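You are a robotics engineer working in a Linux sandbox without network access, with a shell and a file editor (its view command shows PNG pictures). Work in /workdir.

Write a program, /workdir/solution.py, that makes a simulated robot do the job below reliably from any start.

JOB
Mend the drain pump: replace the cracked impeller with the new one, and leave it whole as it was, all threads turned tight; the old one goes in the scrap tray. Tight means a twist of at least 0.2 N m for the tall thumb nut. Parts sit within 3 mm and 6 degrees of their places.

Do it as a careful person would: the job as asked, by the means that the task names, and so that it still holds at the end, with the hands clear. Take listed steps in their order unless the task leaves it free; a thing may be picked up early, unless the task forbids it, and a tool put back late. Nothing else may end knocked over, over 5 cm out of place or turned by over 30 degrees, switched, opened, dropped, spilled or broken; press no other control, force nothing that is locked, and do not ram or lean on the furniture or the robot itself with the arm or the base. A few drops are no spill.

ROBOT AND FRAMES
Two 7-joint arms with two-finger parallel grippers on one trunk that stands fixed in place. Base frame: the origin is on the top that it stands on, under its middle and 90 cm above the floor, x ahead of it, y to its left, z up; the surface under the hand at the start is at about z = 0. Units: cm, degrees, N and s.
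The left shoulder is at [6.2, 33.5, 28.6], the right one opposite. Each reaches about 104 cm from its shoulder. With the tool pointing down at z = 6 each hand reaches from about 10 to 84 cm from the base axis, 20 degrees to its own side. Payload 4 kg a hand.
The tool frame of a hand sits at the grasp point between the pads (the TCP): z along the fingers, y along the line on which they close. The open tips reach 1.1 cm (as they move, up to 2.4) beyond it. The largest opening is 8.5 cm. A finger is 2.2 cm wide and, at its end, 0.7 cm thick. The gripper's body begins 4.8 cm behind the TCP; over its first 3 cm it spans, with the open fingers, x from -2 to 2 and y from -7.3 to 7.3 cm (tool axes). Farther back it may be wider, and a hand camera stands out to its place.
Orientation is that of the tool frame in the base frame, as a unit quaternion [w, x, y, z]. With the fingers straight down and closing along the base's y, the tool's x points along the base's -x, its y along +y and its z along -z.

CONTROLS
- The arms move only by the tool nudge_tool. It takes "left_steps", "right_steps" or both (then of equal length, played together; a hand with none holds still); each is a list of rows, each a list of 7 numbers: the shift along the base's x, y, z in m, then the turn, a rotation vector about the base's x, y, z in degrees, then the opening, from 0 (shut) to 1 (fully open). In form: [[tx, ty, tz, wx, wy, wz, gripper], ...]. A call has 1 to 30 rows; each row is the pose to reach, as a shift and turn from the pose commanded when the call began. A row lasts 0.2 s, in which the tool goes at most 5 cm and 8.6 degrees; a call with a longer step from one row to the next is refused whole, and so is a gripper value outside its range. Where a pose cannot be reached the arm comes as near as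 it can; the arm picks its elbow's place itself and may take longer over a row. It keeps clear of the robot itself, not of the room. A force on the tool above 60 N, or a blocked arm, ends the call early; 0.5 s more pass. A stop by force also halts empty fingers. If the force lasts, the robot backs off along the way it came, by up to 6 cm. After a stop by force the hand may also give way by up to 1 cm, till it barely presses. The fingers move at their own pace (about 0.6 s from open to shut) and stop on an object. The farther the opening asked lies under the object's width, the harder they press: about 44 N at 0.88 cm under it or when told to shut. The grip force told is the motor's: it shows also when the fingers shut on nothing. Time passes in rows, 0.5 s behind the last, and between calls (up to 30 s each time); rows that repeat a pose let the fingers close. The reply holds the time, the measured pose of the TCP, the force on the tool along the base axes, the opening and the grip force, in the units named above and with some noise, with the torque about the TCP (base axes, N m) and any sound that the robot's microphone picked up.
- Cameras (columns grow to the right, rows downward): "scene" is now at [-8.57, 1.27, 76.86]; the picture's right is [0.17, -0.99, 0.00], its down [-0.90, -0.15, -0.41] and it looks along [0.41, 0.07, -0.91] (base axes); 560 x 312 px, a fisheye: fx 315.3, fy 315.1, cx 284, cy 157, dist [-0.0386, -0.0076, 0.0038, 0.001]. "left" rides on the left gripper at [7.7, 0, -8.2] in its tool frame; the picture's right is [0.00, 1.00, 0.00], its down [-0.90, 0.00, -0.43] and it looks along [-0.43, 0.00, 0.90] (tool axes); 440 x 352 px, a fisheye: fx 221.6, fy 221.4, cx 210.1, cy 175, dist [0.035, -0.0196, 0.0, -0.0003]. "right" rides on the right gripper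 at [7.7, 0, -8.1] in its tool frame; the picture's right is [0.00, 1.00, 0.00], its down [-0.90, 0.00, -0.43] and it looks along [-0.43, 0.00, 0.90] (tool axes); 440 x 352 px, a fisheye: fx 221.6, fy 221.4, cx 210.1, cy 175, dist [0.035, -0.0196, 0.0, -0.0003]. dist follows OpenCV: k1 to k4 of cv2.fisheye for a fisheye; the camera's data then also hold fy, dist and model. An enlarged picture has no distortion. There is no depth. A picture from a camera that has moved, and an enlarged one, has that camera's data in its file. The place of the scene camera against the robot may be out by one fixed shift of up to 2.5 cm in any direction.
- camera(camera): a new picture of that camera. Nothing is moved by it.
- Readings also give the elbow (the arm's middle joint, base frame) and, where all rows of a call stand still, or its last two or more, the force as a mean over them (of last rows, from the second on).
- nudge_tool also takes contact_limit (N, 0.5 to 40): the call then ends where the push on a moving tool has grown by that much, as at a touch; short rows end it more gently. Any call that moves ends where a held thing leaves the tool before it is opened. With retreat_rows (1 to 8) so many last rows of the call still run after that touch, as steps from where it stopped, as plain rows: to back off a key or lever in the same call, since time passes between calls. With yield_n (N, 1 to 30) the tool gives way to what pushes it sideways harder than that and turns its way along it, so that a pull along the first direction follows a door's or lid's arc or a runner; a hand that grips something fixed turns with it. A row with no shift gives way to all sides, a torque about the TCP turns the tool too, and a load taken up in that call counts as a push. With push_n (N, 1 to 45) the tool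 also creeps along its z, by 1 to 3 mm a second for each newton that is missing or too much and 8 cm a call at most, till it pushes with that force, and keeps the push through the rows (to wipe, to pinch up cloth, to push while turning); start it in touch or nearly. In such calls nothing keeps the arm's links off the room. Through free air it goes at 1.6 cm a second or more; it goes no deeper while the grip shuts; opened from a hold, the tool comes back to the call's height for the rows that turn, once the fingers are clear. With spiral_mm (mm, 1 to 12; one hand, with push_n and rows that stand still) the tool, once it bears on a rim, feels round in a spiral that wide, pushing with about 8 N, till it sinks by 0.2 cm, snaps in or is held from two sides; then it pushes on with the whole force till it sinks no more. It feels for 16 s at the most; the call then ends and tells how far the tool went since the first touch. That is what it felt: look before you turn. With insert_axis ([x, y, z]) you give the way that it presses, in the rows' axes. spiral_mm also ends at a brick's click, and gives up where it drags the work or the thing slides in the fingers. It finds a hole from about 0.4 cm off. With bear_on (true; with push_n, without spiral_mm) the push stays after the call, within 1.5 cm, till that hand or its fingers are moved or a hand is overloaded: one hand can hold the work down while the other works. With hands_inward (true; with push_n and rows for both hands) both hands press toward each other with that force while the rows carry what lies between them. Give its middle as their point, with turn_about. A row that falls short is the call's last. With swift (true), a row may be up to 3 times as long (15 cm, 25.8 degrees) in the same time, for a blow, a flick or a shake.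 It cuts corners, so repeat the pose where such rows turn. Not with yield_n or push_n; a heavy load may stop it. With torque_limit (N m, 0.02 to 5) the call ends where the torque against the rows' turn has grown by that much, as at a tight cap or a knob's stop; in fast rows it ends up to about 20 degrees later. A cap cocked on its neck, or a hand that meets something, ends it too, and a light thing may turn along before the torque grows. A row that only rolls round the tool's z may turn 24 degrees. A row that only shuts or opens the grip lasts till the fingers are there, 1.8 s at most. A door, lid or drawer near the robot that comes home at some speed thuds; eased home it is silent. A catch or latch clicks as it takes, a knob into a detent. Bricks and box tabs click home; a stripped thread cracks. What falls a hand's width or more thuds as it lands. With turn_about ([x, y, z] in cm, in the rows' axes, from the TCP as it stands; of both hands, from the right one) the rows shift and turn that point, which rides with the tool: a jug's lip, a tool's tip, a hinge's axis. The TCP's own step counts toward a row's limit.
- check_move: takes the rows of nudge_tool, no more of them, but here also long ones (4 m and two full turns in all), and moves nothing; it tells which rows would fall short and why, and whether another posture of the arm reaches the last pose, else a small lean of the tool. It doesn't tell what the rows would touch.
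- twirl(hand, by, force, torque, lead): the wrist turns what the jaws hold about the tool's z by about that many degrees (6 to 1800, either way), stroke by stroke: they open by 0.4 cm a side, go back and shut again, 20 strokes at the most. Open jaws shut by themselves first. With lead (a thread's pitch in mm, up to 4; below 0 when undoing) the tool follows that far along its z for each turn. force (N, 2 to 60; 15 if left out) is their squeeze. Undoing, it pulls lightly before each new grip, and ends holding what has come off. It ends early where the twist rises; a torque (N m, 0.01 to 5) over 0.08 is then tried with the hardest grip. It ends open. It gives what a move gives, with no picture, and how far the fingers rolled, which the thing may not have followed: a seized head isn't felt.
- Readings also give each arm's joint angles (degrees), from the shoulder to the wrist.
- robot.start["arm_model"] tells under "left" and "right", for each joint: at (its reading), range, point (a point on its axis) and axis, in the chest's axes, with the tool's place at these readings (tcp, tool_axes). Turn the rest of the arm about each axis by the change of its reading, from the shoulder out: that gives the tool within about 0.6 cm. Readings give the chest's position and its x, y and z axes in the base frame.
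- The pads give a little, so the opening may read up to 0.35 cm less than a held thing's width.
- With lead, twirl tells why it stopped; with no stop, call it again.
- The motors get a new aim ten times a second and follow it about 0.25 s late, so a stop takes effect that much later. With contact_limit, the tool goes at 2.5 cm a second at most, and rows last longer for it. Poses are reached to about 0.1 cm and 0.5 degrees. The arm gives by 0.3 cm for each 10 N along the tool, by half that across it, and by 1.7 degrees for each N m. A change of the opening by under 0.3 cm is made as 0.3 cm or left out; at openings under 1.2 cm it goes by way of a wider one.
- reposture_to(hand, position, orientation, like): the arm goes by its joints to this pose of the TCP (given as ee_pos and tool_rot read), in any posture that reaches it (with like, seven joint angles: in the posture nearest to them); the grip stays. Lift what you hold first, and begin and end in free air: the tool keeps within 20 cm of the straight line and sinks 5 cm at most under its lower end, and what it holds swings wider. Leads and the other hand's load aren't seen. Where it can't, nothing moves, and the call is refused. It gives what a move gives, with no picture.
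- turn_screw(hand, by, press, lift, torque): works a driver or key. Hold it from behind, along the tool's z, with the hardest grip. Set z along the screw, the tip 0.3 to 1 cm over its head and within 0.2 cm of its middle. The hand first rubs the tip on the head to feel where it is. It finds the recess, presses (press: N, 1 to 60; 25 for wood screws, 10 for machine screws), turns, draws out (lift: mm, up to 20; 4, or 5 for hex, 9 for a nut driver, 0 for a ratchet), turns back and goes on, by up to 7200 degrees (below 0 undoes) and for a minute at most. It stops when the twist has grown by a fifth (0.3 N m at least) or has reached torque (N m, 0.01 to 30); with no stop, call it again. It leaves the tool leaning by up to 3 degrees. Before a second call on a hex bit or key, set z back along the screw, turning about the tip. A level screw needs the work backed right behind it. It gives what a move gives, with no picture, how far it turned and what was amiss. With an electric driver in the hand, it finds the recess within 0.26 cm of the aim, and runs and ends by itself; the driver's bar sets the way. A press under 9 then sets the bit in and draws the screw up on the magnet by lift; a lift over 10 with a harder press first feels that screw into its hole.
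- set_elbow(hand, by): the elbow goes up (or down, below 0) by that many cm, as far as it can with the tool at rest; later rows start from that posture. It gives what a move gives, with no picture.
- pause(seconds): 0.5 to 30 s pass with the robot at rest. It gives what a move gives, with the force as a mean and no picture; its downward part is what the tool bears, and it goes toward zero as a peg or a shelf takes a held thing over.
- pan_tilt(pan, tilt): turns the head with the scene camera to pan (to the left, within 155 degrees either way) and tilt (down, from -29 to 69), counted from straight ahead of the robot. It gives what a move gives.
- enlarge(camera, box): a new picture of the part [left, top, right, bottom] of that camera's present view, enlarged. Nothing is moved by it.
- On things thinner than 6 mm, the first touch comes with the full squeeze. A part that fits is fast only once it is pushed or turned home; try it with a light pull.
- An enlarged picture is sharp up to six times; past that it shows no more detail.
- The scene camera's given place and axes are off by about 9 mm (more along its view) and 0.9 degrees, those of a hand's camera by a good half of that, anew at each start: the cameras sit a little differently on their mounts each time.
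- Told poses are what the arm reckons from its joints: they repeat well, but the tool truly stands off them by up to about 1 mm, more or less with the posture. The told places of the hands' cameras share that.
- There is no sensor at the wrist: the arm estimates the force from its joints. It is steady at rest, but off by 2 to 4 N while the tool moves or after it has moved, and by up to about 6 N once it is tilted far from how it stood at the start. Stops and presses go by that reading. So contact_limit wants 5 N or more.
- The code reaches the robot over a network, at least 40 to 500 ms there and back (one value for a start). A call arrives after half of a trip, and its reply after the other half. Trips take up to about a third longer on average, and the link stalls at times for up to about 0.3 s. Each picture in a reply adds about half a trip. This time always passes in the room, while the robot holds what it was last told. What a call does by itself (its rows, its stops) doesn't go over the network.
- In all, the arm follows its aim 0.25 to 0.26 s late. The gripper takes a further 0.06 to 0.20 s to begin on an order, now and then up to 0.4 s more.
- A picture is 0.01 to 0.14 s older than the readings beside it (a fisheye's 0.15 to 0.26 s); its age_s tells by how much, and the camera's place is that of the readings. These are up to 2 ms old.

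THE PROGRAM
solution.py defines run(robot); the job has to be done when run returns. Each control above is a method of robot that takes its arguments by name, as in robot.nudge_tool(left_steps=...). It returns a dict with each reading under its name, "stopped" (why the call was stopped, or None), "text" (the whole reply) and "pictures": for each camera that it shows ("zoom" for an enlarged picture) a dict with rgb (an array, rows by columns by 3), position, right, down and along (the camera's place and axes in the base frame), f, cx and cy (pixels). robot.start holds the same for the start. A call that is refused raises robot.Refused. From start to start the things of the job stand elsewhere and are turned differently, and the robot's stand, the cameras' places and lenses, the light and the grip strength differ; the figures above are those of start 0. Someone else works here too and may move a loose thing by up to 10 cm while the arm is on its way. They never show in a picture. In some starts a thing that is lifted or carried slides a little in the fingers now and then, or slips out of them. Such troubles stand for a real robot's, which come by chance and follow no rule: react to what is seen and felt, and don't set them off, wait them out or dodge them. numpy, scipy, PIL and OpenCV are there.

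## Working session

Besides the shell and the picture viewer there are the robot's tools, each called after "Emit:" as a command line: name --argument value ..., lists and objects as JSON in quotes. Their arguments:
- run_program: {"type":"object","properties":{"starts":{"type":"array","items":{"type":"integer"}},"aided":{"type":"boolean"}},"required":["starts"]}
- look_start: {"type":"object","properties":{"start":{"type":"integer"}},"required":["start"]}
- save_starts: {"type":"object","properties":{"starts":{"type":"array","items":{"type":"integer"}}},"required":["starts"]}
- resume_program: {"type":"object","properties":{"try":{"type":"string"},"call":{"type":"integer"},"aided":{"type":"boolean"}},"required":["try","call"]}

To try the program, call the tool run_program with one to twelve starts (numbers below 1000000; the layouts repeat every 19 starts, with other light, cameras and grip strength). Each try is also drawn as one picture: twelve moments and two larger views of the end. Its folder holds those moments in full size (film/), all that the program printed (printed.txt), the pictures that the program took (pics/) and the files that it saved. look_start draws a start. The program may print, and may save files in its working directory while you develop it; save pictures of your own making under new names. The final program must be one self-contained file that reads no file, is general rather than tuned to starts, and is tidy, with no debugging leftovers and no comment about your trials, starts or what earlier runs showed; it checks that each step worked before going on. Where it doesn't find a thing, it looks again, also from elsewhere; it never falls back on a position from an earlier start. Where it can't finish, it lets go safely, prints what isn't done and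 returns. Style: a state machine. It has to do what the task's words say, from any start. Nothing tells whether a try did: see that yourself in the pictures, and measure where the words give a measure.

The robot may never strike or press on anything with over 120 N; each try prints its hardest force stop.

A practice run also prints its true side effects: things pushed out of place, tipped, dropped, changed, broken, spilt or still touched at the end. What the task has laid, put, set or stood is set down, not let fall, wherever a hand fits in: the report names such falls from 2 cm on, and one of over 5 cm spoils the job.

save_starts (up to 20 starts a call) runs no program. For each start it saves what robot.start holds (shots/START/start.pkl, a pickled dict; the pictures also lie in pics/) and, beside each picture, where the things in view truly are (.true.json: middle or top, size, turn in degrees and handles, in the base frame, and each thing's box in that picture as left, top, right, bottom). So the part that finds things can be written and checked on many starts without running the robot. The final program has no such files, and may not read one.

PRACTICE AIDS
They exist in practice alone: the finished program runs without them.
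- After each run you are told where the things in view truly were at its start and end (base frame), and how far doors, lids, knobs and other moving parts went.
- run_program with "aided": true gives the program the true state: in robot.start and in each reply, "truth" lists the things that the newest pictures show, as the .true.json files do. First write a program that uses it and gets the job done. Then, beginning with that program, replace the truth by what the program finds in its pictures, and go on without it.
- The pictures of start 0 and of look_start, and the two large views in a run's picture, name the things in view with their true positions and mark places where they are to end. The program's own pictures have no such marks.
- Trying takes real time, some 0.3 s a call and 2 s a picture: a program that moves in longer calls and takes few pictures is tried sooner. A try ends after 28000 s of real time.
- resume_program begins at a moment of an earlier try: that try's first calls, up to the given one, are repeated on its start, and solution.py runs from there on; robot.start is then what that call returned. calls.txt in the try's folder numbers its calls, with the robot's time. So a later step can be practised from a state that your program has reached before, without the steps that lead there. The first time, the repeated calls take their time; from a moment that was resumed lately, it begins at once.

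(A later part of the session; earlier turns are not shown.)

```bash
cd /workdir && cat src/5_job.py
```

```text
# --------------------------------------------------------------------------------------------- job

PARK, CLEAR, SCRAP, SEAT = "set aside", "moved out of the way", "put in the scrap tray", "fitted"
LOOKOUTS = [tool_pose((x, y, 30), -10) for x, y in
            ((32, 2), (31, 18), (32, -16), (41, 6), (24, 10), (41, -14), (25, 23), (30, -30), (22, -6))]
IDLE_PLACE = np.array([32.0, 54.0, 33.0])   # with the left hand here, its upper arm stands upright
TWIRLS = 5                              # enough for a whole thread
ASIDE = (0, 0, 0.12, -0.12)             # where the tries of an insertion aim, along the line of sight
TIGHT = 0.3                             # N m
TRIES = 16                              # goes at one task


class Repair:
    """The state machine. Each state is a method that returns the next one, or None at the end."""

    def __init__(self, robot):
        self.robot = robot
        self.arm = Arm(robot, "right")
        self.eye = Eye(robot, self.arm)
        self.bench = bench = Bench(self.arm)
        self.tasks = [(part, PARK) for part in (*bench.nuts, bench.housing, bench.cap)] + [(bench.old, SCRAP)]
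        self.tasks += [(part, SEAT) for part in (bench.new, bench.cap, bench.housing, *reversed(bench.nuts))]
        self.tries = Counter()          # goes at each task
        self.finished = set()           # tasks that were seen through
        self.goal = None                # where the part goes now: PARK may come before the task's own goal
        self.hold = None                # the planned tool pose in the part's frame
        self.place = None               # the planned pose of the part at its goal
        self.misses = 0                 # failed insertions in the present hold
        self.reviewed = False           # everything has been looked at since the last descent

    def run(self):
        state = self.survey
        while state:
            try:
                state = state()
            except Slipped:
                state = self.recover
            except (Stuck, self.robot.Refused) as trouble:
                print(f"Stopping: {trouble}")
                state = None if state == self.give_up else self.give_up
        for part, goal in self.tasks:
            print(f"Not done: the {part.name} is not {goal}.")

    @property
    def part(self):
        return self.tasks[0][0]

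    def count_try(self):
        self.tries[self.tasks[0]] += 1
        if self.tries[self.tasks[0]] > TRIES:
            raise Stuck(f"too many tries with the {self.part.name}")

    def need(self, part, goal):
        """Make sure that the things for a task have been found."""
        for thing in (part, self.bench.tray) if goal == SCRAP else (part,):
            if thing.pose is None:
                raise Stuck(f"can't find the {thing.name}")

    # ---- moving

    def over(self, tool):
        """The tool pose, lifted so that the hand and its load pass over everything on the board."""
        points, load = hull(0.0), self.arm.load
        lowest = apply(tool, points)[:, 2].min()
        if load:
            rim = lattice([-load.radius, load.radius], [-load.radius, load.radius], [0, load.height])
            lowest = min(lowest, apply(tool @ load.offset, rim)[..., 2].min())
        return raised(tool, max(0, self.bench.top() + 1.2 - lowest))

    def travel(self, tool, opening=None):
        """Rise, then go to above a tool pose. A pose that is out of reach is noted as a snag."""
        start, end = self.over(self.arm.pose), self.over(tool)
        pace = 2.0 if self.arm.load else 4.0
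        if start[2, 3] > self.arm.level + 0.3:
            self.arm.move(start, pace=pace)
        if (self.arm.move(end, opening=opening, pace=pace)
                or self.arm.move(raised(self.arm.pose, 5), raised(end, 5), end, pace=pace)):
            return True
        self.bench.snags.append(tool)
        return False

    def descend(self, tool):
        """Line up over a tool pose, then go down to it unless something is in the way."""
        self.reviewed = False
        if norm((tool - self.arm.pose)[:2, 3]) > 0.15 or norm(turn_of(tool @ inv(self.arm.pose))) > 1:
            self.arm.move(raised(tool, self.arm.level - tool[2, 3]), pace=2.0)
        return self.arm.feel(tool)

    def go_to_lookout(self, lookout):
        if norm((lookout - self.arm.pose)[:3, 3]) > 1:
            self.travel(lookout, None if self.arm.load else FULL_OPENING)

    def let_go(self):
        self.arm.load = None
        self.part.ride(None)
        self.arm.jaws(self.part.grip.gape)

    def turn_nut(self, angle, until, **limits):
        """Twirl the nut on its stud, setting the hand back to its height now and then, until it stops so."""
        nut, arm = self.part, self.arm
        level = (self.bench.motor.pose @ nut.seat @ grasp(nut))[2, 3] + THREAD_LENGTH / 2
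        for _ in range(TWIRLS):
            if abs(level - arm.level) > 0.15:
                arm.shift((level - arm.level) * UP, 1)
            if until in arm.twirl(angle, **limits):
                return True
        return False

    # ---- looking

    def see(self, thing, reach=1.0, around=None):
        """Look where a thing should be, and correct its pose. False if it isn't there."""
        before, grain = thing.pose, grain_of(thing)
        view = self.eye.zoom(*(around or (thing.middle, thing.size + reach)))
        scene = self.bench.scene()
        if reach > 2 * grain:
            thing.pose = sweep(view, thing, scene, level_shifts(reach, grain), grain)[1]
        if settle([view], thing, scene, STANDING, 2 * grain, SURE).share > SURE:
            return True
        thing.pose = before
        return False

    def see_pump(self, part, reach=1.0):
        """Look at the pump round the seat of a part."""
        place = apply(self.bench.motor.pose @ part.seat, UP)
        return self.see(self.bench.motor, reach, (place, 5.5 if part in self.bench.nuts else 8.0))

    def see_part(self, part, reach=1.0):
        """Look at a part, or at the pump if the part is on it."""
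        return self.see_pump(part, reach) if part.carrier is self.bench.motor else self.see(part, reach)

    def see_seated(self, part):
        """Look for a part on its stud or shaft, home or not, and note how high it sits."""
        part.mount(self.bench.motor)
        view = self.eye.zoom(part.middle + part.entry / 2 * UP, part.size + 1.5)
        scene, grain = self.bench.scene(), grain_of(part)
        part.pose = sweep(view, part, scene, np.outer(np.arange(0, part.entry, grain), UP), grain)[1]
        if fit([view], part, scene, THREADED, pose(part.middle), 2 * grain)[0] > SURE:
            return True
        part.ride(None)
        return False

    def see_load(self):
        """Measure how the part sits between the fingers. False if it can't be made out."""
        part = self.arm.load
        before, grain = part.offset, grain_of(part)
        view = self.eye.zoom(part.middle, part.size + 1.3)
        scene = self.bench.scene()

        def between_pads():
            return pose(apply(part.pose, part.grip.level * UP), turn_of(self.arm.pose))

        share = fit([view], part, scene, GRIPPED, between_pads(), grain)[0]
        options = [(share + (0.05 if abs((part.offset - before)[0, 3]) < 0.15 else -0.1), part.offset)]
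        for start, reach in ((part.offset, 0.0), (part.offset, 2.0), (before, 2.0)):
            part.offset = start
            shifts = lattice(span(reach / 4, grain), 0, span(reach, grain)).reshape(-1, 3) @ self.arm.pose[:3, :3].T
            part.pose = sweep(view, part, scene, shifts, grain)[1]
            options.append((fit([view], part, scene, SLIDING, between_pads(), 3 * grain)[0], part.offset))
        share, found = max(options, key=lambda option: option[0])
        part.offset = found if share > SURE else before
        return share > SURE

    def hold_known(self):
        """Whether the part is seen between the fingers, or has been taken anew often enough to go by feel."""
        return self.see_load() or self.tries[self.tasks[0]] > 3

    def undisturbed(self):
        """Whether all things round the hand still stand where they were last seen."""
        if self.reviewed:
            return True
        view, scene = self.eye.whole(), self.bench.scene()
        for thing in self.bench.loose(known=True):
            before = thing.pose
            share, count = fit([view], thing, scene, STANDING, pose(thing.middle), 0.4)
            thing.pose = before
            if count > 40 and share < 0.3:
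                return False
        return True

    def look_aside(self, thing, view):
        """A close view of a thing from another side than the given view, or None if the arm can't get there."""
        place, terrain, points = thing.middle, Terrain(self.bench, None), hull(FULL_OPENING)
        tools = [self.over(rolled(tool_pose(place + 12 * UP, 0), roll) @ pose((0, side, 0)))
                 for roll in (0, 60, 120) for side in (10, -10)]
        tools = [tool for tool in tools if terrain.strain(tool, points) < 4]
        tools.sort(key=lambda tool: -angle_between((tool @ self.eye.mount)[:3, 3] - place, view.eye - place))
        if any(self.travel(tool) for tool in tools[:2]):
            return self.eye.zoom(place, thing.size + 3.5)
        return None

    def recognise(self, thing, spot, facing, slack):
        """Zoom in on a spot and match the thing there. A part, which may lie any way, has to match from two sides."""
        views, grain = [self.eye.zoom(spot, thing.size + 2.5)], grain_of(thing)
        scene = self.bench.scene() + [thing] + [part for part in self.bench.things if part.carrier is thing]

        def matches(view, spot):
            return [settle([view], thing, scene, slack, 2.5 * grain)
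                    for thing.pose in guesses(view, thing, scene, spot, facing)]

        found = matches(views[0], spot)
        thing.pose = best_match(thing, found).pose
        if isinstance(thing, Part) and best_match(thing, found).share > SURE:
            views.append(self.look_aside(thing, views[0]))
            if views[1] is None:
                found = [Match(0.0, 0, thing.pose)]
            else:
                found = [match_both(pair, thing, scene, match.pose)
                         for pair, some in ((views, found), (views[::-1], matches(views[1], thing.middle)))
                         for match in some if match.share > SURE - 0.1]
        share, _, thing.pose = best_match(thing, found)
        match = share * (share > SURE and shows_colours(views, thing, scene)), thing.pose
        thing.pose = None
        return match

    def find(self, thing, last=None, slack=STANDING):
        """Search for a thing, from one lookout after another, beginning near its last pose."""
        motor = self.bench.motor
        near = None if last is None else last[:3, 3]
        reference = motor.pose if last is None else last
        facing = 0 if reference is None else np.degrees(np.arctan2(reference[1, 0], reference[0, 0]))
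        start = self.arm.pose[:3, 3] if near is None else near
        if isinstance(thing, Part) and near is not None and norm((last - motor.pose @ thing.seat)[:2, 3]) < 2:
            self.go_to_lookout(self.over(rolled(tool_pose((motor.pose @ thing.seat)[:3, 3], 0), 100)))
            if self.see_pump(thing, 2.0) and self.see_seated(thing):
                return True
        thing.carrier, thing.offset = None, None
        best = SURE, None
        for lookout in sorted(LOOKOUTS, key=lambda tool: norm((tool[:3, 3] - start)[:2])):
            self.go_to_lookout(lookout)
            for spot in self.bench.likely_spots(self.eye.whole(), thing, near):
                self.go_to_lookout(lookout)
                best = max(best, self.recognise(thing, spot, facing, slack), key=lambda option: option[0])
                if best[0] > CERTAIN:
                    thing.pose = best[1]
                    return True
        thing.pose = best[1]
        return best[1] is not None

    def find_pump(self, last=None, slack=STANDING):
        if not self.find(self.bench.motor, last, slack):
            raise Stuck("can't find the pump")

    # ---- planning

    def places(self, part, goal, terrain):
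        """Groups of poses that the part may take at its goal, the best group first.

        A tipped part is stood upright, or else let go leaning, or else laid where the hand can right it.
        """
        turns = [spin(angle) for angle in range(0, 360, 20)]
        if goal == SEAT:
            seat = self.bench.motor.pose @ part.seat
            return [[seat] if part.repeats else [seat @ turn for turn in turns]]
        if goal == SCRAP:
            floor = raised(self.bench.tray.pose, TRAY_FLOOR)
            return [[floor @ turn @ rest for turn in turns] for rest in (part.rests[0], part.rests[-1])]
        spots, points = self.bench.free_spots(part, terrain), hull(part.grip.gape)
        if not part.tipped:
            return [[pose(spot) @ turn for turn in turns] for spot in spots]
        stands = [pose(spot) @ turn for spot in spots for turn in turns[::2]]
        handy = [stand for stand in stands if terrain.strain(raised(stand, 4) @ pitch(40) @ DOWN, points) < 6.5]
        leanings = [leaning for leaning in part.leanings if tilt_of(leaning) < part.steady]
        return ([stands] + [[raised(stand @ leaning, 0.6) for stand in stands] for leaning in leanings]
                + [[raised(stand @ rest, 0.6) for stand in handy] for rest in part.rests[1:]])

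    def plan_hold(self, part, goal, terrain):
        """The easiest hold that takes the part from where it is to the goal, or None."""
        if part.carrier and part in self.bench.nuts:
            return inv(part.pose) @ rolled(part.pose @ grasp(part), 60)
        points, threading = hull(part.grip.gape), part in self.bench.nuts and goal == SEAT
        tilts = [0] if threading else [90, -90] if part.grip.endwise else span(30 if goal == SEAT else 180, 10)
        holds = []
        for turn, tilt, depth in itertools.product(range(0, 360, 60 if part.repeats == 60 else 20),
                                                   tilts, (1.0, 0.6, 0.3)):
            hold = grasp(part, turn, tilt, depth)
            holds.append((terrain.strain(part.pose @ hold, points) + 4 * (1 - depth), hold))
        holds.sort(key=lambda option: option[0])
        for places in self.places(part, goal, terrain):
            least, best = np.inf, None
            for strain, hold in holds:
                if strain < least and not threading:
                    strain += terrain.easiest([place @ hold for place in places], points)[0]
                if strain < least:
                    least, best = strain, hold
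            if best is not None:
                return best
        return None

    def plan_place(self, goal):
        """The easiest pose at the goal for the part as it is held, or None."""
        part = self.arm.load
        terrain, hold = Terrain(self.bench, part), inv(part.offset)
        if part in self.bench.nuts and goal == SEAT:
            tool = self.bench.motor.pose @ part.seat @ hold
            turn = spin(60 - attitude(tool)[0])
            return self.bench.motor.pose @ part.seat @ turn if norm(attitude(tool)[2]) < 8 else None
        points = hull(part.grip.gape)
        for spare in (0.0,) if goal == SEAT else (0.0, 1.0, 5.0):
            for places in self.places(part, goal, terrain):
                strain, tool = terrain.easiest([raised(place @ hold, spare) for place in places], points)
                if strain < np.inf:
                    return raised(tool, -spare) @ part.offset
        return None

    # ---- states

    def survey(self):
        """Draw the idle arm back out of the way, and find the board and the pump."""
        idle = Arm(self.robot, "left")
        for _ in range(3):
            if norm(IDLE_PLACE - idle.pose[:3, 3]) > 2:
                idle.shift(IDLE_PLACE - idle.pose[:3, 3], 20, contact_limit=10)
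        for lookout in LOOKOUTS:
            self.travel(lookout, FULL_OPENING)
            if self.bench.find_board(self.eye.whole()):
                self.find_pump(slack=ROUGH)
                return self.calibrate
        raise Stuck("can't find the board")

    def calibrate(self):
        """Look at the pump from four sides, to learn how the camera sits on the hand."""
        motor, views, places = self.bench.motor, [], []
        above, grain = tool_pose(apply(motor.pose, 20 * UP), 0), grain_of(motor)
        for roll in (135, 45, -45, -135):
            self.travel(rolled(above, roll))
            view = self.eye.zoom(apply(motor.pose, 7 * UP), 10)
            scene = self.bench.scene()
            motor.pose = sweep(view, motor, scene, level_shifts(3, grain), grain)[1]
            if fit([view], motor, scene, ROUGH, pose(motor.middle), 0.8)[0] < SURE:
                self.count_try()
                self.find_pump(motor.pose, ROUGH)
                return self.calibrate
            views.append(view)
            places.append(motor.pose[:3, 3])
        middle = np.r_[np.mean(places, axis=0)[:2], BOARD_TOP]
        motor.pose = pose(middle, turn_of(motor.pose))
        shift = np.mean([(middle - place) @ view.camera[:3, :3] for view, place in zip(views, places)], axis=0)
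        self.eye.error = self.eye.error @ pose(shift)
        if self.eye.calibrate(views, motor, self.bench.scene()) < SURE:
            self.count_try()
            self.eye.error = np.eye(4)
            return self.calibrate
        return self.review

    def review(self):
        """Look at all that stands on the board, and search for what isn't where it was."""
        bench = self.bench

        def in_place(thing):
            self.go_to_lookout(min(LOOKOUTS[:3], key=lambda tool: norm(tool[:3, 3] - thing.middle)))
            return self.see(thing)

        for thing in sorted(bench.loose(known=True), key=lambda thing: -thing.middle[1]):
            if thing is not bench.motor and not in_place(thing):
                thing.lose()
        for thing in sorted(bench.loose(known=False), key=lambda thing: -thing.size):
            self.find(thing, thing.last)
        if not in_place(bench.motor):
            self.find_pump(bench.motor.pose)
        self.reviewed = True
        return self.carry if self.arm.load else self.choose

    def choose(self):
        """Strike off the tasks that are done, and go on with the first one that isn't."""
        while self.tasks:
            part, goal = self.tasks[0]
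            self.need(part, goal)
            if goal in (SEAT, CLEAR):
                done = (part, goal) in self.finished
            elif goal == SCRAP:
                done = self.bench.in_tray(part)
            else:
                done = part.middle[2] < 6 and norm((part.middle - self.bench.motor.middle)[:2]) > 10
            if not done:
                return self.approach
            self.tasks.pop(0)
        return self.inspect

    def approach(self):
        """Plan a hold on the part, go above it and see whether it is there."""
        self.count_try()
        part, goal = self.tasks[0]
        terrain, part.tipped = Terrain(self.bench, part), tilt_of(part.pose) > 20
        ways = [(PARK, grip) for grip in part.grips]
        if goal == SCRAP or (goal == SEAT and not part.carrier):
            ways.insert(0, (goal, part.grips[0]))
        for self.goal, part.grip in ways:
            self.hold = self.plan_hold(part, self.goal, terrain)
            if self.hold is not None:
                break
        else:
            return self.make_room
        before = part.middle
        if not self.travel(part.pose @ self.hold, part.grip.gape):
            return self.approach
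        if not (self.see_part(part, 2.0) and self.undisturbed()):
            return self.review
        return self.grip if norm(part.middle - before) < 1.5 else self.approach

    def make_room(self):
        """No hold on the part is free: first move the part next to it."""
        other = self.bench.neighbour(self.part)
        if other is None or (other, CLEAR) in self.tasks:
            raise Stuck(f"no way to get at the {self.part.name}")
        self.bench.snags.append(other.pose)
        self.finished.discard((other, CLEAR))
        self.tasks.insert(0, (other, CLEAR))
        return self.approach

    def grip(self):
        """Go down round the part, make sure that it is still there, and shut the jaws on it."""
        part, arm, before = self.part, self.arm, self.part.middle
        if not (self.descend(part.pose @ self.hold) and self.see_part(part, 0.0)):
            self.bench.snags.append(part.pose @ self.hold)
            return self.review
        if norm(part.middle - before) > 0.5:
            return self.approach
        arm.move(part.pose @ self.hold)
        if part.carrier and part in self.bench.nuts:
            return self.unscrew
        arm.jaws(part.grip.width - SQUEEZE)
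        if abs(arm.width - part.grip.width) < 0.3:
            return self.lift
        self.bench.snags.append(arm.pose)
        return self.recover

    def unscrew(self):
        """Undo the nut until it comes off its thread."""
        nut, arm = self.part, self.arm
        off = self.turn_nut(-1200, "come off")
        if off:
            arm.shift(0.6 * UP)
        arm.unwind()
        if not off:
            return self.recover
        nut.ride(None)
        nut.pose = arm.pose @ inv(grasp(nut))
        return self.lift

    def lift(self):
        """Draw the part, which the jaws have centred, straight up: off its stud or shaft if it is on one."""
        part, arm = self.part, self.arm
        start = arm.pose
        part.ride(arm)
        part.offset = pose((0, -apply(part.offset, part.grip.level * UP)[1], 0)) @ part.offset
        arm.load, self.misses = part, 0
        if arm.feel(raised(start, part.entry + 0.5), force=20 if part is self.bench.cap else 9):
            return self.carry
        arm.feel(start)
        return self.recover

    def carry(self):
        """Take the part to above its goal, and see that the goal and the hold are as thought."""
        part = self.part
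        self.need(part, self.goal)
        place = self.plan_place(self.goal)
        if place is None and self.goal == PARK:
            raise Stuck(f"no room for the {part.name}")
        if place is None or not self.travel(place @ inv(part.offset)):
            self.count_try()
            self.goal = PARK
            return self.carry
        if not self.hold_known() and self.goal == SEAT:
            self.goal = PARK
            return self.carry
        goal_there = (self.see_pump(part, 2.0) if self.goal == SEAT else
                      self.see(self.bench.tray, 2.0) if self.goal == SCRAP else True)
        if not (goal_there and self.undisturbed()):
            self.count_try()
            return self.review
        self.place = self.plan_place(self.goal)
        if self.place is None or norm((self.place - place)[:3, 3]) > 2.5:
            self.count_try()
            return self.carry
        return self.insert if self.goal == SEAT else self.set_down

    def set_down(self):
        """Lower the part until it touches, let go, and see that it stays."""
        part, arm = self.part, self.arm
        tool = self.place @ inv(part.offset)
        if self.descend(raised(tool, 0.7)) and arm.feel(raised(tool, -0.5), pace=0.15):
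            arm.feel(raised(tool, -6), pace=0.3)
        if arm.level > tool[2, 3] + 1.5:
            self.see_load()
            if part.pose[2, 3] > self.place[2, 3] + 1.5:
                self.count_try()
                self.bench.snags.append(tool)
                return self.review
        self.finished.add((part, CLEAR))
        if part.tipped:
            return self.recover
        self.let_go()
        part.pose = self.place
        arm.move(self.over(arm.pose))
        return self.choose if self.see(part) else self.review

    def insert(self):
        """Line the part up just above its stud or shaft, and feel it down."""
        part, arm, motor = self.part, self.arm, self.bench.motor
        seat = inv(motor.pose) @ self.place

        def tool(height):
            return raised(motor.pose @ seat @ inv(part.offset), height) @ pose((ASIDE[self.misses], 0, 0))

        self.descend(tool(part.entry + 0.5))
        for _ in range(3):
            if not (self.hold_known() and self.see_pump(part, 0.0)):
                self.count_try()
                return self.carry
            off = norm((tool(part.entry + 0.5) - arm.pose)[:3, 3])
            arm.move(tool(part.entry + 0.5), pace=0.5)
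            if off < 0.25:
                break
        arm.feel(tool(-0.3), pace=0.15)
        short = arm.level - tool(0)[2, 3]
        if part in self.bench.nuts and 0.2 < short < 1.0:
            return self.screw
        if part is self.bench.cap and abs(short) < 0.4:
            return self.press
        if abs(short) < 0.25:
            return self.confirm
        self.count_try()
        arm.feel(tool(part.entry + 0.5), force=20)
        self.misses += 1
        if self.misses < len(ASIDE):
            return self.insert
        self.goal = PARK
        return self.carry

    def press(self):
        """Push the cap until it snaps home."""
        arm, pushed, level = self.arm, 0.0, self.arm.level
        while "snap" not in arm.reply["text"] and pushed < 1.5:
            arm.shift(-0.2 * UP, 1)
            pushed += 0.2
        snapped = "snap" in arm.reply["text"]
        arm.shift((pushed - (level - arm.level)) * UP)
        if snapped:
            return self.confirm
        self.count_try()
        return self.lift

    def screw(self):
        """Leave the nut on its stud, take it anew with the hand upright, run it down and try it once more."""
        nut, arm, motor = self.part, self.arm, self.bench.motor
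        self.let_go()
        nut.mount(motor)
        arm.move(rolled(raised(nut.pose, THREAD_LENGTH / 2) @ grasp(nut), 60))
        tight = self.turn_nut(1200, "twist", torque=TIGHT) and self.turn_nut(60, "twist", torque=TIGHT)
        arm.unwind()
        return self.confirm if tight else self.recover

    def confirm(self):
        """Let go of a part that has gone home, and see that it sits in its place."""
        part, motor = self.part, self.bench.motor
        self.let_go()
        part.mount(motor)
        self.arm.move(raised(self.arm.pose, 4.5))
        self.see_pump(part, 0.0)
        if self.see_seated(part) and norm((part.offset - part.seat)[:3, 3]) < 0.25:
            part.mount(motor)
            self.finished.add((part, SEAT))
            return self.choose
        return self.recover

    def recover(self):
        """The part has slipped out, or isn't as thought: take the hand away and search for it."""
        self.let_go()
        self.part.lose()
        return self.review

    def inspect(self):
        """Make sure that the cracked impeller still lies in the tray."""
        self.tasks.append((self.bench.old, SCRAP))
        self.review()
        self.need(*self.tasks[0])
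        if not self.bench.in_tray(self.bench.old):
            return self.choose
        self.tasks.clear()
        return None

    def give_up(self):
        """Set down whatever is in the hand, and take the hand away."""
        arm = self.arm
        try:
            if arm.load:
                place = None if self.bench.motor.pose is None else self.plan_place(PARK)
                if place is not None:
                    self.travel(place @ inv(arm.load.offset))
                arm.feel(raised(arm.pose, -arm.level), pace=0.3)
                self.let_go()
        except Slipped:
            arm.load = None
        arm.jaws(max(arm.opening, arm.width + 1))
        self.travel(raised(arm.pose, max(0, 25 - arm.level)))


def run(robot):
    Repair(robot).run()
```

```bash
cd /workdir && cat src/3_arm.py src/4_bench.py
```

```text
# --------------------------------------------------------------------------------------------- arm

SHOULDER = np.array([6.2, -33.5, 28.6])
IDLE_SHOULDER = SHOULDER * [1, -1, 1]
WRIST = np.array([0.0, 0.0, -31.0])     # in the tool's frame
REACH = (26.0, 71.5)                    # from the shoulder to the wrist
ROLL, LEAN = 165.0, 72.0                # how far the wrist may roll, and the tool may lean
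TURN_STEP = 8.0                         # the most that a row turns
FULL_OPENING = 8.5
SQUEEZE = 1.2                           # how far under a part's width the jaws are told to go


class Slipped(Exception):
    """The part in the hand is gone."""


class Stuck(Exception):
    """The job can't go on."""


def tip(opening):
    """How far the finger tips reach beyond the TCP."""
    return np.sqrt(32.66 - (opening / 2 - 0.6) ** 2) - 3.3


def hand_blocks(opening):
    """The hand as blocks in the tool's frame, from the fingers back to the wrist."""
    end, pad = tip(opening), opening / 2
    blocks = [((-2, -7.3, -7.8), (2, 7.3, -4.8))]
    for side in (1, -1):
        blocks += [((-1.1, side * pad, end - 4), (1.1, side * (pad + 0.7), end)),
                   ((-1.3, side * (pad + 0.6), end - 4), (1.3, side * (pad + 1.5), end - 0.6)),
                   ((-2, side * pad, -4.8), (2, side * (pad + 3.5), end - 3.7))]
    return blocks


def hull(opening):
    """Points all over the hand, the wrist, the camera and its line of sight, in the tool's frame."""
    blocks = hand_blocks(opening) + [((2, -2.5, -11), (9.7, 2.5, -6.3)), ((-4.7, -5, -35), (4.7, 5, -10))]
    points = [np.linspace((7.7, 0, -8.1), (2.0, 0, 0), 12)]
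    for corners in np.sort(blocks, axis=1):
        step = 0.6 if corners[1, 2] > -1 else 2.5
        axes = [np.linspace(low, high, int(np.ceil((high - low) / step)) + 1) for low, high in corners.T]
        points.append(lattice(*axes).reshape(-1, 3))
    return np.vstack(points)


def reachable(tool):
    wrist = apply(tool, WRIST)
    return REACH[0] <= norm(wrist - SHOULDER) <= REACH[1] and norm((wrist - IDLE_SHOULDER)[:2]) > 15


def tool_pose(place, yaw, lean=(0, 0, 0)):
    return pose(place, lean) @ spin(yaw) @ DOWN


def attitude(tool):
    """The wrist's roll, the yaw that it leads to (not wrapped), and the lean from straight down."""
    lean = unit(np.cross(-UP, tool[:3, 2])) * angle_between(-UP, tool[:3, 2])
    ahead, arm = -(pose(turn=-lean) @ tool)[:2, 0], apply(tool, WRIST) - SHOULDER
    yaw, bearing = np.degrees(np.arctan2([ahead[1], arm[1]], [ahead[0], arm[0]]))
    roll = (yaw - bearing) % 360 - 180
    return roll, roll + bearing - 180, lean


def rolled(tool, roll):
    """The same pose of an upright tool, with the wrist at another roll."""
    return tool @ spin(attitude(tool)[0] - roll)


class Arm(Thing):
    """One arm. As a thing, it is the hand that hides part of each picture and carries a part."""

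    def __init__(self, robot, side):
        super().__init__("hand", [], 13, 0)
        self.robot, self.side, self.load = robot, side, None
        self.read(robot.start)
        self.opening = self.width

    def read(self, reply):
        w, x, y, z = self.reading("tool_rot", reply)
        self.reply = reply
        self.pose = pose(self.reading("ee_pos"), Rotation.from_quat([x, y, z, w]).as_rotvec(degrees=True))
        self.width = float(self.reading("gripper_width"))
        self.solids = [Block(VAGUE, *(np.sort(block, axis=0) + [[-0.1], [0.1]]))
                       for block in hand_blocks(self.width)]
        if self.load and self.width < self.load.grip.width - 0.6:
            raise Slipped

    def reading(self, name, reply=None):
        return np.array((reply or self.reply)[f"{self.side}_{name}"], float)

    @property
    def level(self):
        return self.pose[2, 3]

    def nudge(self, rows, opening=None, **stops):
        """Play rows of (shift, turn) from the commanded pose. Returns why it stopped early, if it did."""
        self.opening = self.opening if opening is None else opening
        jaws = float(np.clip(self.opening / FULL_OPENING, 0, 1))
        steps = [[*map(float, np.divide(shift, 100)), *map(float, turn), jaws] for shift, turn in rows]
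        self.read(self.robot.nudge_tool(**{f"{self.side}_steps": steps}, **stops))
        return self.reply["stopped"]

    def jaws(self, opening):
        self.nudge([(0 * UP, 0 * UP)], opening)

    def shift(self, way, rows=3, **stops):
        """Go by so much from the commanded pose, also under load."""
        self.nudge([(share * way, 0 * UP) for share in np.linspace(0, 1, rows + 1)[1:]] + [(way, 0 * UP)], **stops)

    def twirl(self, angle, **limits):
        """Turn the nut between the jaws, clockwise if the angle is above 0. Returns why it stopped early."""
        self.read(self.robot.twirl(hand=self.side, by=angle, lead=float(np.sign(angle)) * THREAD_PITCH, **limits))
        self.opening = self.width - SQUEEZE * (self.reading("finger_force") > 5)
        return self.reply["stopped"] or ""

    def unwind(self):
        """Roll the wrist back to about the middle of its range."""
        turn = self.reading("joint angles")[6] * self.pose[:3, 2]
        self.nudge([(0 * UP, share * turn) for share in np.linspace(0, 1, 13)[1:]])

    def move(self, *goals, opening=None, pace=4.0, **stops):
        """Go through the goals in straight lines, by at most pace a row. True if it got there."""
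        path = [self.pose]
        for goal in goals:
            start, (_, yaw0, lean0), (_, yaw1, lean1) = path[-1][:3, 3], attitude(path[-1]), attitude(goal)
            rows = max(norm(goal[:3, 3] - start) / pace, (abs(yaw1 - yaw0) + norm(lean1 - lean0)) / TURN_STEP)
            for share in np.linspace(0, 1, int(rows) + 2)[1:]:
                path.append(tool_pose(start + share * (goal[:3, 3] - start), yaw0 + share * (yaw1 - yaw0),
                                      lean0 + share * (lean1 - lean0)))
            path.append(goal)
        for first in range(0, len(path) - 1, 21):
            origin = path[first]
            rows = [(tool[:3, 3] - origin[:3, 3], turn_of(tool @ inv(origin))) for tool in path[first + 1:first + 22]]
            if self.nudge(rows, opening, **stops):
                self.jaws(self.opening)
                return False
            if norm(self.pose[:3, 3] - origin[:3, 3] - rows[-1][0]) > 0.6:
                return False
        return True

    def feel(self, goal, pace=0.5, force=6):
        """Go to the goal until something is in the way, and make sure that a touch is a real one."""
        for attempt in range(4):
            before = self.pose[:3, 3]
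            if self.move(goal, pace=pace, contact_limit=force):
                return True
            if attempt and norm(self.pose[:3, 3] - before) < 0.15:
                break
            pace = min(pace, 0.2)
        return False


# ------------------------------------------------------------------------------------------- bench

CELL = 0.3
GRID = lattice(np.arange(-6, 66, CELL), np.arange(-60, 66, CELL), 0)[:, :, 0]


def grasp(part, turn=0, tilt=0, depth=1.0):
    """A tool pose in the part's frame, with the finger tips clear of what the part stands on."""
    grip, angle = part.grip, np.radians(tilt)
    past, level = depth * grip.past, grip.level
    clear = 0.25 + past * abs(np.cos(angle)) + 1.1 * abs(np.sin(angle))
    if not grip.endwise:
        level = max(level, clear) if abs(tilt) <= 90 else min(level, part.height - clear)
    facing = spin(turn) @ DOWN @ pitch(tilt) @ spin(90 * grip.endwise)
    return pose(level * UP) @ facing @ pose((past - tip(grip.width)) * UP)


class Terrain:
    """Height maps of what the hand has to keep clear of."""

    def __init__(self, bench, without):
        eye = np.array([30.0, 0.0, 5000.0])
        scene = [thing for thing in bench.scene() if thing is not without]
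        depth = cast(scene, eye, GRID.reshape(-1, 3) - eye)[0].reshape(GRID.shape[:2])
        self.heights = np.maximum(eye[2] * (1 - depth), 0)
        self.inset = (bench.board.solids[0].corners[1] - abs(apply(inv(bench.board.pose), GRID)))[..., :2].min(-1)
        self.tight = ndimage.maximum_filter(self.heights, 3)
        self.roomy = ndimage.maximum_filter(self.heights, 9)
        self.snags = bench.snags
        beyond = (GRID[..., 0] > bench.board.pose[0, 3]) & (self.inset < -6)
        self.unknown = np.where(beyond, np.inf, np.clip(-3 * (self.inset + 2.5), 0, 32))    # round the board

    def strain(self, tool, points):
        """How awkward a tool pose is, for a hand made of these points; infinite where it won't do."""
        roll, _, lean = attitude(tool)
        if abs(roll) > ROLL or norm(lean) > LEAN or not (reachable(tool) and reachable(raised(tool, 10))):
            return np.inf
        back, points = -points[:, 2], apply(tool, points)
        cells = np.round((points[:, :2] - GRID[0, 0, :2]) / CELL).astype(int)
        cells = tuple(np.clip(cells, 0, np.subtract(self.heights.shape, 1)).T)
        close, blind = points[:, 2] < self.roomy[cells], points[:, 2] < self.unknown[cells]
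        if (points[:, 2] < self.tight[cells] + 0.05).any() or close[back > 4.5].any() or blind[back > 12].any():
            return np.inf
        snags = [snag for snag in self.snags if norm((tool - snag)[:2, 3]) < 2]
        alike = sum(norm(turn_of(tool @ inv(snag))) < 25 for snag in snags)
        aligned = sum(norm((tool - snag)[:3, 2]) < 0.15 for snag in snags)
        risk = np.inf if alike > 1 else close.any() + 4 * blind.any() + 1.5 * (alike + aligned)
        return risk + norm(lean) / 10 + (roll / 150) ** 6 + abs(roll - 100) / 200

    def easiest(self, tools, points):
        """The least strain among tool poses, and the pose that has it."""
        return min(((self.strain(tool, points), tool) for tool in tools),
                   key=lambda option: option[0], default=(np.inf, None))


class Bench:
    """What is known of the things in front of the robot."""

    def __init__(self, arm):
        self.arm = arm
        self.board = Thing("board", [], 60, 0)
        self.motor, self.tray = make_motor(), make_tray()
        self.nuts = [make_nut(number) for number in range(len(STUDS))]
        self.housing, self.cap = make_housing(), make_cap()
        self.old, self.new = make_impeller("cracked impeller", BROWN, TAN), make_impeller("new impeller", WHITE, SNOW)
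        self.things = [self.board, self.motor, self.tray, *self.nuts, self.housing, self.cap, self.old, self.new]
        for part in (*self.nuts, self.housing, self.cap, self.old):
            part.mount(self.motor)
        self.snags = []                 # tool poses that the hand didn't get to

    def scene(self):
        """The things whose places are known."""
        return [thing for thing in self.things
                if thing.offset is not None and (thing.carrier or thing).offset is not None]

    def loose(self, known):
        """The things that stand by themselves, at known or at unknown places."""
        return [thing for thing in self.things
                if thing.carrier is None and thing is not self.board and known == (thing.offset is not None)]

    def neighbour(self, part):
        """The nearest other loose part, if it is near enough to be in the hand's way."""
        gaps = {other: norm(other.middle - part.middle) - other.radius for other in self.loose(known=True)
                if isinstance(other, Part) and other is not part}
        return min((other for other in gaps if gaps[other] < 8), key=gaps.get, default=None)

    def top(self):
        """The height that everything on the board stays under."""
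        tops = [thing.middle[2] + thing.height / 2 * abs(thing.pose[2, 2]) + thing.radius * norm(thing.pose[:2, 2])
                for thing in self.scene() if thing.carrier is not self.arm]
        return max(tops + [BOARD_TOP + self.motor.height])

    def find_board(self, view):
        points = GRID + BOARD_TOP * UP
        red, green, blue = np.moveaxis(ndimage.gaussian_filter(view.colours(points), (2, 2, 0)), -1, 0)
        bluish = view.shows(points) & (green > 1.01 * red) & (blue > green) & (blue > 6)
        patches, count = ndimage.label(ndimage.binary_opening(bluish, iterations=5))
        areas = np.bincount(patches.ravel())[1:]
        if not count or areas.max() * CELL ** 2 < 400:
            return False
        corners = points[np.isin(patches, 1 + np.flatnonzero(areas > 0.2 * areas.max()))]
        (x, y), (width, length), angle = cv2.minAreaRect(corners[:, :2].astype(np.float32))
        self.board.solids = [Block(BLUE, (-width / 2, -length / 2, 0), (width / 2, length / 2, BOARD_TOP))]
        self.board.pose = pose((x, y, 0), angle * UP)
        return min(width, length) < 36

    def likely_spots(self, view, thing, near):
        """Points where the picture shows the thing's colours and nothing known explains them."""
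        points = GRID + (BOARD_TOP + thing.height / 2) * UP
        colours = view.colours(points)
        paint = view.cast(self.scene(), points.reshape(-1, 3) - view.eye)[1].reshape(GRID.shape[:2])
        told = view.shows(points) & (ndimage.maximum_filter(paint, 5) == ndimage.minimum_filter(paint, 5))
        told &= (paint != VAGUE) & (norm(points - view.eye, axis=-1) < 2.2 * view.eye[2])
        if (told & (paint == BLUE)).any():
            colours = colours * PALETTE[BLUE] / np.median(colours[told & (paint == BLUE)], axis=0)
        oddness = np.zeros(paint.shape)
        for kind in np.unique(paint[told]):
            here = told & (paint == kind)
            oddness[here] = unlike(colours[here], np.median(colours[here], axis=0))
        likeness = np.clip(oddness - np.min([unlike(colours, PALETTE[paint]) for paint in thing.paints], 0), 0, 2.5)
        likeness = ndimage.gaussian_filter(likeness, 0.5 * thing.radius / CELL)
        peaks = (likeness == ndimage.maximum_filter(likeness, int(2 * (thing.radius + 1) / CELL))) & (likeness > 0.2)
        spots = points[peaks]
        beside = np.maximum(abs(apply(inv(self.board.pose), spots)) - self.board.solids[0].corners[1], 0)
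        worth = likeness[peaks] / (1 + (norm(beside[:, :2], axis=1) / 2.5) ** 2)
        if near is not None:
            worth /= 1 + (norm((spots - near)[:, :2], axis=1) / 25) ** 2
        spots = [spots[index] for index in np.argsort(-worth)[:3] if worth[index] > 0.03]
        if near is not None:
            spots.append(np.r_[near[:2], landing(self.scene(), near, -UP) + thing.height / 2])
        return spots

    def free_spots(self, part, terrain):
        """A few places on the board to park a part: roomy, within easy reach and near the pump."""
        wanted, margin = (9.0, 3.0) if part.tipped else (4.5, 0.5)
        taken = terrain.heights > BOARD_TOP + 0.2
        for snag in self.snags:
            taken |= norm((GRID - snag[:3, 3])[..., :2], axis=-1) < 1
        room = np.minimum(ndimage.distance_transform_edt(~taken) * CELL, terrain.inset + 3 * margin) - part.radius
        wrist = GRID + (BOARD_TOP + grasp(part)[2, 3]) * UP - WRIST - SHOULDER
        within = (norm(wrist, axis=-1) > REACH[0] + 2) & (norm(wrist + 10 * UP, axis=-1) < REACH[1] - 2)
        worth = np.minimum(room, wanted) - 0.04 * norm(GRID - self.motor.pose[:3, 3], axis=-1)
        worth[~within | (room < 0.5) | (terrain.inset < part.radius + margin)] = -np.inf
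        spots = []
        while len(spots) < 8 and worth.max() > -np.inf:
            spots.append(GRID.reshape(-1, 3)[worth.argmax()] + BOARD_TOP * UP)
            worth[norm((GRID - spots[-1])[..., :2], axis=-1) < 5] = -np.inf
        return spots

    def in_tray(self, part):
        x, y, z = apply(inv(self.tray.pose), part.middle)
        return abs(x) < 4.6 and abs(y) < 5.6 and z < 3.2
```

```bash
cd /workdir && cat src/1_shapes.py
```

```text
"""Mend the drain pump with the right arm.

Every part has a small solid model. The model's outline is fitted to the hand camera's pictures,
which tells where a part is: on the board, on the pump or between the fingers. A state machine
(Repair) takes the parts one by one to their goals, and checks each step by sight, feel or sound.

Lengths are in cm and angles in degrees. A pose is a 4 x 4 matrix, in the base frame unless stated.
"""
import copy
import itertools
from collections import Counter, namedtuple

import cv2
import numpy as np
from numpy.linalg import inv, norm
from scipy import ndimage
from scipy.spatial.transform import Rotation


# ---------------------------------------------------------------------------------------- geometry

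def pose(place=(0, 0, 0), turn=(0, 0, 0)):
    matrix = np.eye(4)
    matrix[:3, :3] = cv2.Rodrigues(np.radians(np.array(turn, float)))[0]
    matrix[:3, 3] = place
    return matrix


def spin(angle):
    return pose(turn=(0, 0, angle))


def pitch(angle):
    return pose(turn=(0, angle, 0))


def raised(matrix, height):
    return pose((0, 0, height)) @ matrix


def apply(matrix, points):
    return np.asarray(points, float) @ matrix[:3, :3].T + matrix[:3, 3]


def turn_of(matrix):
    return Rotation.from_matrix(matrix[:3, :3]).as_rotvec(degrees=True)


def unit(vectors):
    return vectors / (norm(vectors, axis=-1, keepdims=True) + 1e-12)


def angle_between(a, b):
    return np.degrees(np.arctan2(norm(np.cross(a, b)), np.dot(a, b)))


def tilt_of(matrix):
    return angle_between((0, 0, 1), matrix[:3, 2])


def lattice(*axes):
    return np.stack(np.meshgrid(*axes, indexing="ij"), -1).astype(float)


def span(reach, step):
    count = int(round(reach / step))
    return np.arange(-count, count + 1) * step


UP = np.array([0.0, 0.0, 1.0])
DOWN = pitch(180)


# ------------------------------------------------------------------------------------------ solids

WOOD, BLUE, BLACK, GREY, WHITE, SNOW, BRASS, ORANGE, RED, BROWN, TAN, STEEL, HOLE, VAGUE = range(14)
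PALETTE = np.sqrt([(170, 135, 95), (80, 102, 132), (30, 30, 33), (160, 160, 158), (195, 193, 190),
                   (215, 213, 210), (150, 100, 35), (220, 112, 35), (160, 45, 38), (112, 72, 40),
                   (130, 85, 48), (150, 148, 145), (55, 52, 52), (60, 60, 62)])


def stretch(start, end, step):
    """Points along a straight edge, and its direction at each."""
    way = np.subtract(end, start)
    count = int(round(norm(way) / step))
    return start + np.outer((np.arange(count) + 0.5) / max(count, 1), way), np.tile(unit(way), (count, 1))


class Cone:
    """A cut cone round z, between two (radius, height) pairs."""

    def __init__(self, paint, low, high, at):
        self.paint, self.at = paint, at
        (self.r0, self.z0), (self.r1, self.z1) = low, high
        self.slope = (self.r1 - self.r0) / (self.z1 - self.z0)

    def hit(self, eye, rays):
        dx, dy, dz = rays.T
        ends = (np.array([[self.z0], [self.z1]]) - eye[2]) / dz
        near, far = ends.min(0), ends.max(0)
        r, dr = self.r0 + self.slope * (eye[2] - self.z0), self.slope * dz
        a = dx * dx + dy * dy - dr * dr
        b = eye[0] * dx + eye[1] * dy - r * dr
        c = eye[0] ** 2 + eye[1] ** 2 - r * r
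        depth = np.where((a * near + 2 * b) * near + c <= 0, near, (-b - np.sqrt(b * b - a * c)) / a)
        return np.where((depth >= near) & (depth <= far) & (depth > 0), depth, np.inf)

    def edges(self, eye, step):
        for r, z in ((self.r0, self.z0), (self.r1, self.z1)):
            a = np.linspace(0, 2 * np.pi, max(12, int(2 * np.pi * r / step)), endpoint=False)
            yield np.c_[r * np.cos(a), r * np.sin(a), 0 * a + z], np.c_[-np.sin(a), np.cos(a), 0 * a]
        cosine = (self.r0 + self.slope * (eye[2] - self.z0)) / (np.hypot(*eye[:2]) + 1e-9)
        if abs(cosine) < 1:
            for a in np.arctan2(eye[1], eye[0]) + np.arccos(cosine) * np.array([1, -1]):
                yield stretch([self.r0 * np.cos(a), self.r0 * np.sin(a), self.z0],
                              [self.r1 * np.cos(a), self.r1 * np.sin(a), self.z1], step)


class Block:
    def __init__(self, paint, low, high, at=np.eye(4)):
        self.paint, self.at = paint, at
        self.corners = np.sort(np.array([low, high], float), axis=0)

    def hit(self, eye, rays):
        ends = (self.corners - eye)[:, None] / rays
        near, far = ends.min(0).max(1), ends.max(0).min(1)
        return np.where((near <= far) & (near > 0), near, np.inf)

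    def edges(self, eye, step):
        for pick in np.ndindex(2, 2, 1 if self.corners[0, 2] == self.corners[1, 2] else 2):
            start = self.corners[pick, [0, 1, 2]]
            for axis in np.flatnonzero(np.array(pick) == 0):
                end = start.copy()
                end[axis] = self.corners[1, axis]
                yield stretch(start, end, step)


def lathe(paint, profile, at=np.eye(4)):
    return [Cone(paint, low, high, at) for low, high in zip(profile, profile[1:]) if high[1] > low[1]]


def disc(paint, radius, height, at=np.eye(4)):
    return lathe(paint, [(radius, height - 0.005), (radius, height + 0.005)], at)


def cast(scene, eye, rays):
    """Depth, in ray lengths, and paint of what each ray from the eye meets first."""
    depth, paint = np.full(len(rays), np.inf), np.full(len(rays), WOOD)
    ways = unit(rays)
    with np.errstate(all="ignore"):
        for thing in scene:
            towards = thing.middle - eye
            near = np.flatnonzero(towards @ towards - (ways @ towards) ** 2 < thing.size ** 2)
            for solid in thing.solids if len(near) else ():
                back = inv(thing.pose @ solid.at)
                reach = solid.hit(apply(back, eye), rays[near] @ back[:3, :3].T)
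                first = reach < depth[near]
                depth[near[first]], paint[near[first]] = reach[first], solid.paint
    return depth, paint


def landing(scene, start, ray):
    """The height at which a ray that points down meets a thing or the table."""
    return max(0, start[2] + ray[2] * cast(scene, start, ray[None])[0][0])


# ------------------------------------------------------------------------------------------ things

class Thing:
    """A solid model with its origin under its middle. It stands by itself or rides on a carrier."""

    def __init__(self, name, solids, radius, height, paints=(), repeats=360):
        self.name, self.solids, self.radius, self.height = name, solids, radius, height
        self.paints = paints            # the colours that give it away from afar
        self.repeats = repeats          # it looks the same after this turn; 0 if it is round
        self.size = np.hypot(radius, height / 2) + 0.1
        self.rests = [np.eye(4)]        # the ways in which it can lie on a level top
        self.leanings = []              # ways in which it may lean on something
        self.carrier, self.offset = None, None
        self.last = None                # its pose before it was lost from sight

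    @property
    def pose(self):
        return self.offset if self.carrier is None else self.carrier.pose @ self.offset

    @pose.setter
    def pose(self, matrix):
        self.offset = matrix if self.carrier is None else inv(self.carrier.pose) @ matrix

    @property
    def middle(self):
        return apply(self.pose, UP * self.height / 2)

    def ride(self, carrier):
        """Stay in place, and from now on move with the carrier (None: with nothing)."""
        place = self.pose
        self.carrier = carrier
        self.pose = place

    def lose(self):
        self.last = self.pose
        self.carrier, self.offset = None, None


Grip = namedtuple("Grip", "width gape level past endwise", defaults=[False])


class Part(Thing):
    """A thing to be handled.

    grip: its width between the pads, the opening to come at it with, the height on its axis that
    the pads aim at, and how far the finger tips go past that point. A short part that lies on its
    side can also be taken by its ends.
    seat: its pose in the motor's frame. entry: how far above the seat it meets its stud or shaft.
    """

    def __init__(self, *model, grip, seat, entry):
        super().__init__(*model)
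        self.grip, self.seat, self.entry = grip, seat, entry
        self.tipped = False             # it didn't stand upright when the hand last went for it
        self.steady, self.grips = 0, [grip]
        if self.height < 6:
            self.grips.append(Grip(self.height - 0.1, self.height + 1.2, self.height / 2, 0.6, endwise=True))

    def mount(self, motor):
        self.carrier, self.offset = motor, self.seat

    def tipping(self, rests, leanings, steady):
        """Add the ways in which the part lies and leans. Let go at a tilt under steady, it rights itself."""
        self.steady = steady
        points = np.vstack([apply(solid.at, edge) for solid in self.solids for edge, _ in solid.edges(UP, 0.2)])
        for poses, turns in ((self.rests, rests), (self.leanings, leanings)):
            poses += [raised(turn, -apply(turn, points)[:, 2].min()) for turn in turns]
        return self


STUDS = [spin(angle) @ pose((5.4, 0, 0)) for angle in (0, 115, -115)]
THREAD_PITCH = 1.0                      # mm
THREAD_LENGTH = 0.6
HOUSING_RESTS = ((118, 72), (118, -72), (128, 132), (128, -132), (180, 0))    # how far it tips, and which way
BOARD_TOP = 0.9
TRAY_FLOOR = 0.4


def make_motor():
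    solids = [Block(VAGUE, (-6, -7.7, 0), (6, 7.7, 0.6)), Block(VAGUE, (-3.5, -4.5, 0), (3.5, 4.5, 5.8))]
    solids += lathe(BLACK, [(6.6, 5.9), (6.6, 6.15)]) + disc(RED, 3.23, 6.21) + disc(BLACK, 2.95, 6.22)
    solids += lathe(BRASS, [(0.79, 6.2), (0.79, 6.37)]) + lathe(HOLE, [(0.39, 6.37), (0.39, 8.88)])
    solids += lathe(STEEL, [(0.39, 8.88), (0.33, 8.98)])
    for stud in STUDS:
        solids += lathe(STEEL, [(0.3, 6.2), (0.3, 8.08), (0.22, 8.17)], stud)
    return Thing("pump", solids, 9.8, 9.0, [BLACK])


def make_tray():
    solids = [Block(RED, (-4.7, -5.7, 0.1), (4.7, 5.7, TRAY_FLOOR))]
    for side in (1, -1):
        for out, low, high in ((-0.15, 0.1, 2.4), (0.0, 2.4, 2.75)):
            solids += [Block(RED, (4.6 * side, -5.3, low), ((5 + out) * side, 5.3, high)),
                       Block(RED, (-4.3, 5.6 * side, low), (4.3, (6 + out) * side, high))]
        solids += [Block(VAGUE, (4.2 * side, 5.2 * end, 0), (5.1 * side, 6.1 * end, 2.8)) for end in (1, -1)]
    return Thing("scrap tray", solids, 7.8, 2.8, [RED], 180)


def make_nut(number):
    solids = lathe(BRASS, [(0.88, 0), (0.88, 0.47), (0.63, 0.47), (0.63, 3.06)]) + disc(HOLE, 0.38, 0)
    solids += lathe(BLACK, [(0.95, 3.06), (1.28, 3.28), (1.28, 4.39), (1.15, 4.6)])
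    return Part(f"thumb nut {number + 1}", solids, 1.3, 4.6, [BLACK, BRASS], 0,
                grip=Grip(2.45, 3.5, 3.95, 1.15), seat=raised(STUDS[number], 6.7), entry=1.5
                ).tipping(map(pitch, (90, 180)), map(pitch, (30, 60, 120, 150)), 10)


def make_housing():
    solids = lathe(GREY, [(3.3, 0), (3.3, 3.28), (1.51, 3.28), (1.51, 5.57), (1.58, 5.97), (1.51, 6.6)])
    solids += lathe(GREY, [(1.01, 2.5), (1.01, 6.18)], pose((0, 0, 1.71), (0, -90, 0)))
    solids += disc(HOLE, 1.19, 6.6)
    for stud in STUDS:
        solids += [Block(GREY, (-3, -0.79, 0.09), (-0.5, 0.79, 0.49), stud)]
        solids += lathe(GREY, [(0.96, 0.09), (0.96, 0.5)], stud) + disc(HOLE, 0.37, 0.5, stud)
    return Part("housing", solids, 6.4, 6.6, [GREY], 360,
                grip=Grip(2.99, 4.6, 5.6, 1.35), seat=pose(6.2 * UP), entry=2.0
                ).tipping([pitch(tilt) @ spin(turn) for tilt, turn in HOUSING_RESTS],
                          [pitch(30) @ spin(turn) for _, turn in HOUSING_RESTS], 40)


def make_cap():
    solids = lathe(ORANGE, [(0.81, 0.08), (0.81, 0.85)]) + lathe(BROWN, [(0.81, 0.85), (0.81, 0.97)])
    solids += lathe(ORANGE, [(0.81, 0.97), (0.81, 1.39), (0.66, 1.5)]) + disc(HOLE, 0.4, 0.08)
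    return Part("shaft cap", solids, 0.85, 1.5, [ORANGE], 0,
                grip=Grip(1.59, 3.2, 0.85, 0.6), seat=pose(8.2 * UP), entry=0.8
                ).tipping(map(pitch, (90, 180)), map(pitch, (20, 55, 135)), 30)


def make_impeller(name, paint, lit):
    solids = lathe(paint, [(2.41, 0.12), (2.41, 0.28), (0.8, 0.28), (0.8, 1.8)])
    solids += disc(HOLE, 0.44, 1.8) + disc(HOLE, 0.44, 0.12)
    for angle in (0, 60, 120):
        solids += [Block(paint, (-0.14, -2.34, 0.2), (0.14, 2.34, 1.67), spin(angle)),
                   Block(lit, (-0.14, -2.34, 1.71), (0.14, 2.34, 1.71), spin(angle))]
    return Part(name, solids, 2.45, 1.8, [paint], 60,
                grip=Grip(4.67, 6.2, 1.05, 0.65), seat=pose(6.4 * UP), entry=2.6
                ).tipping(map(pitch, (104, 180)), map(pitch, (25, 55, 140)), 60)
```

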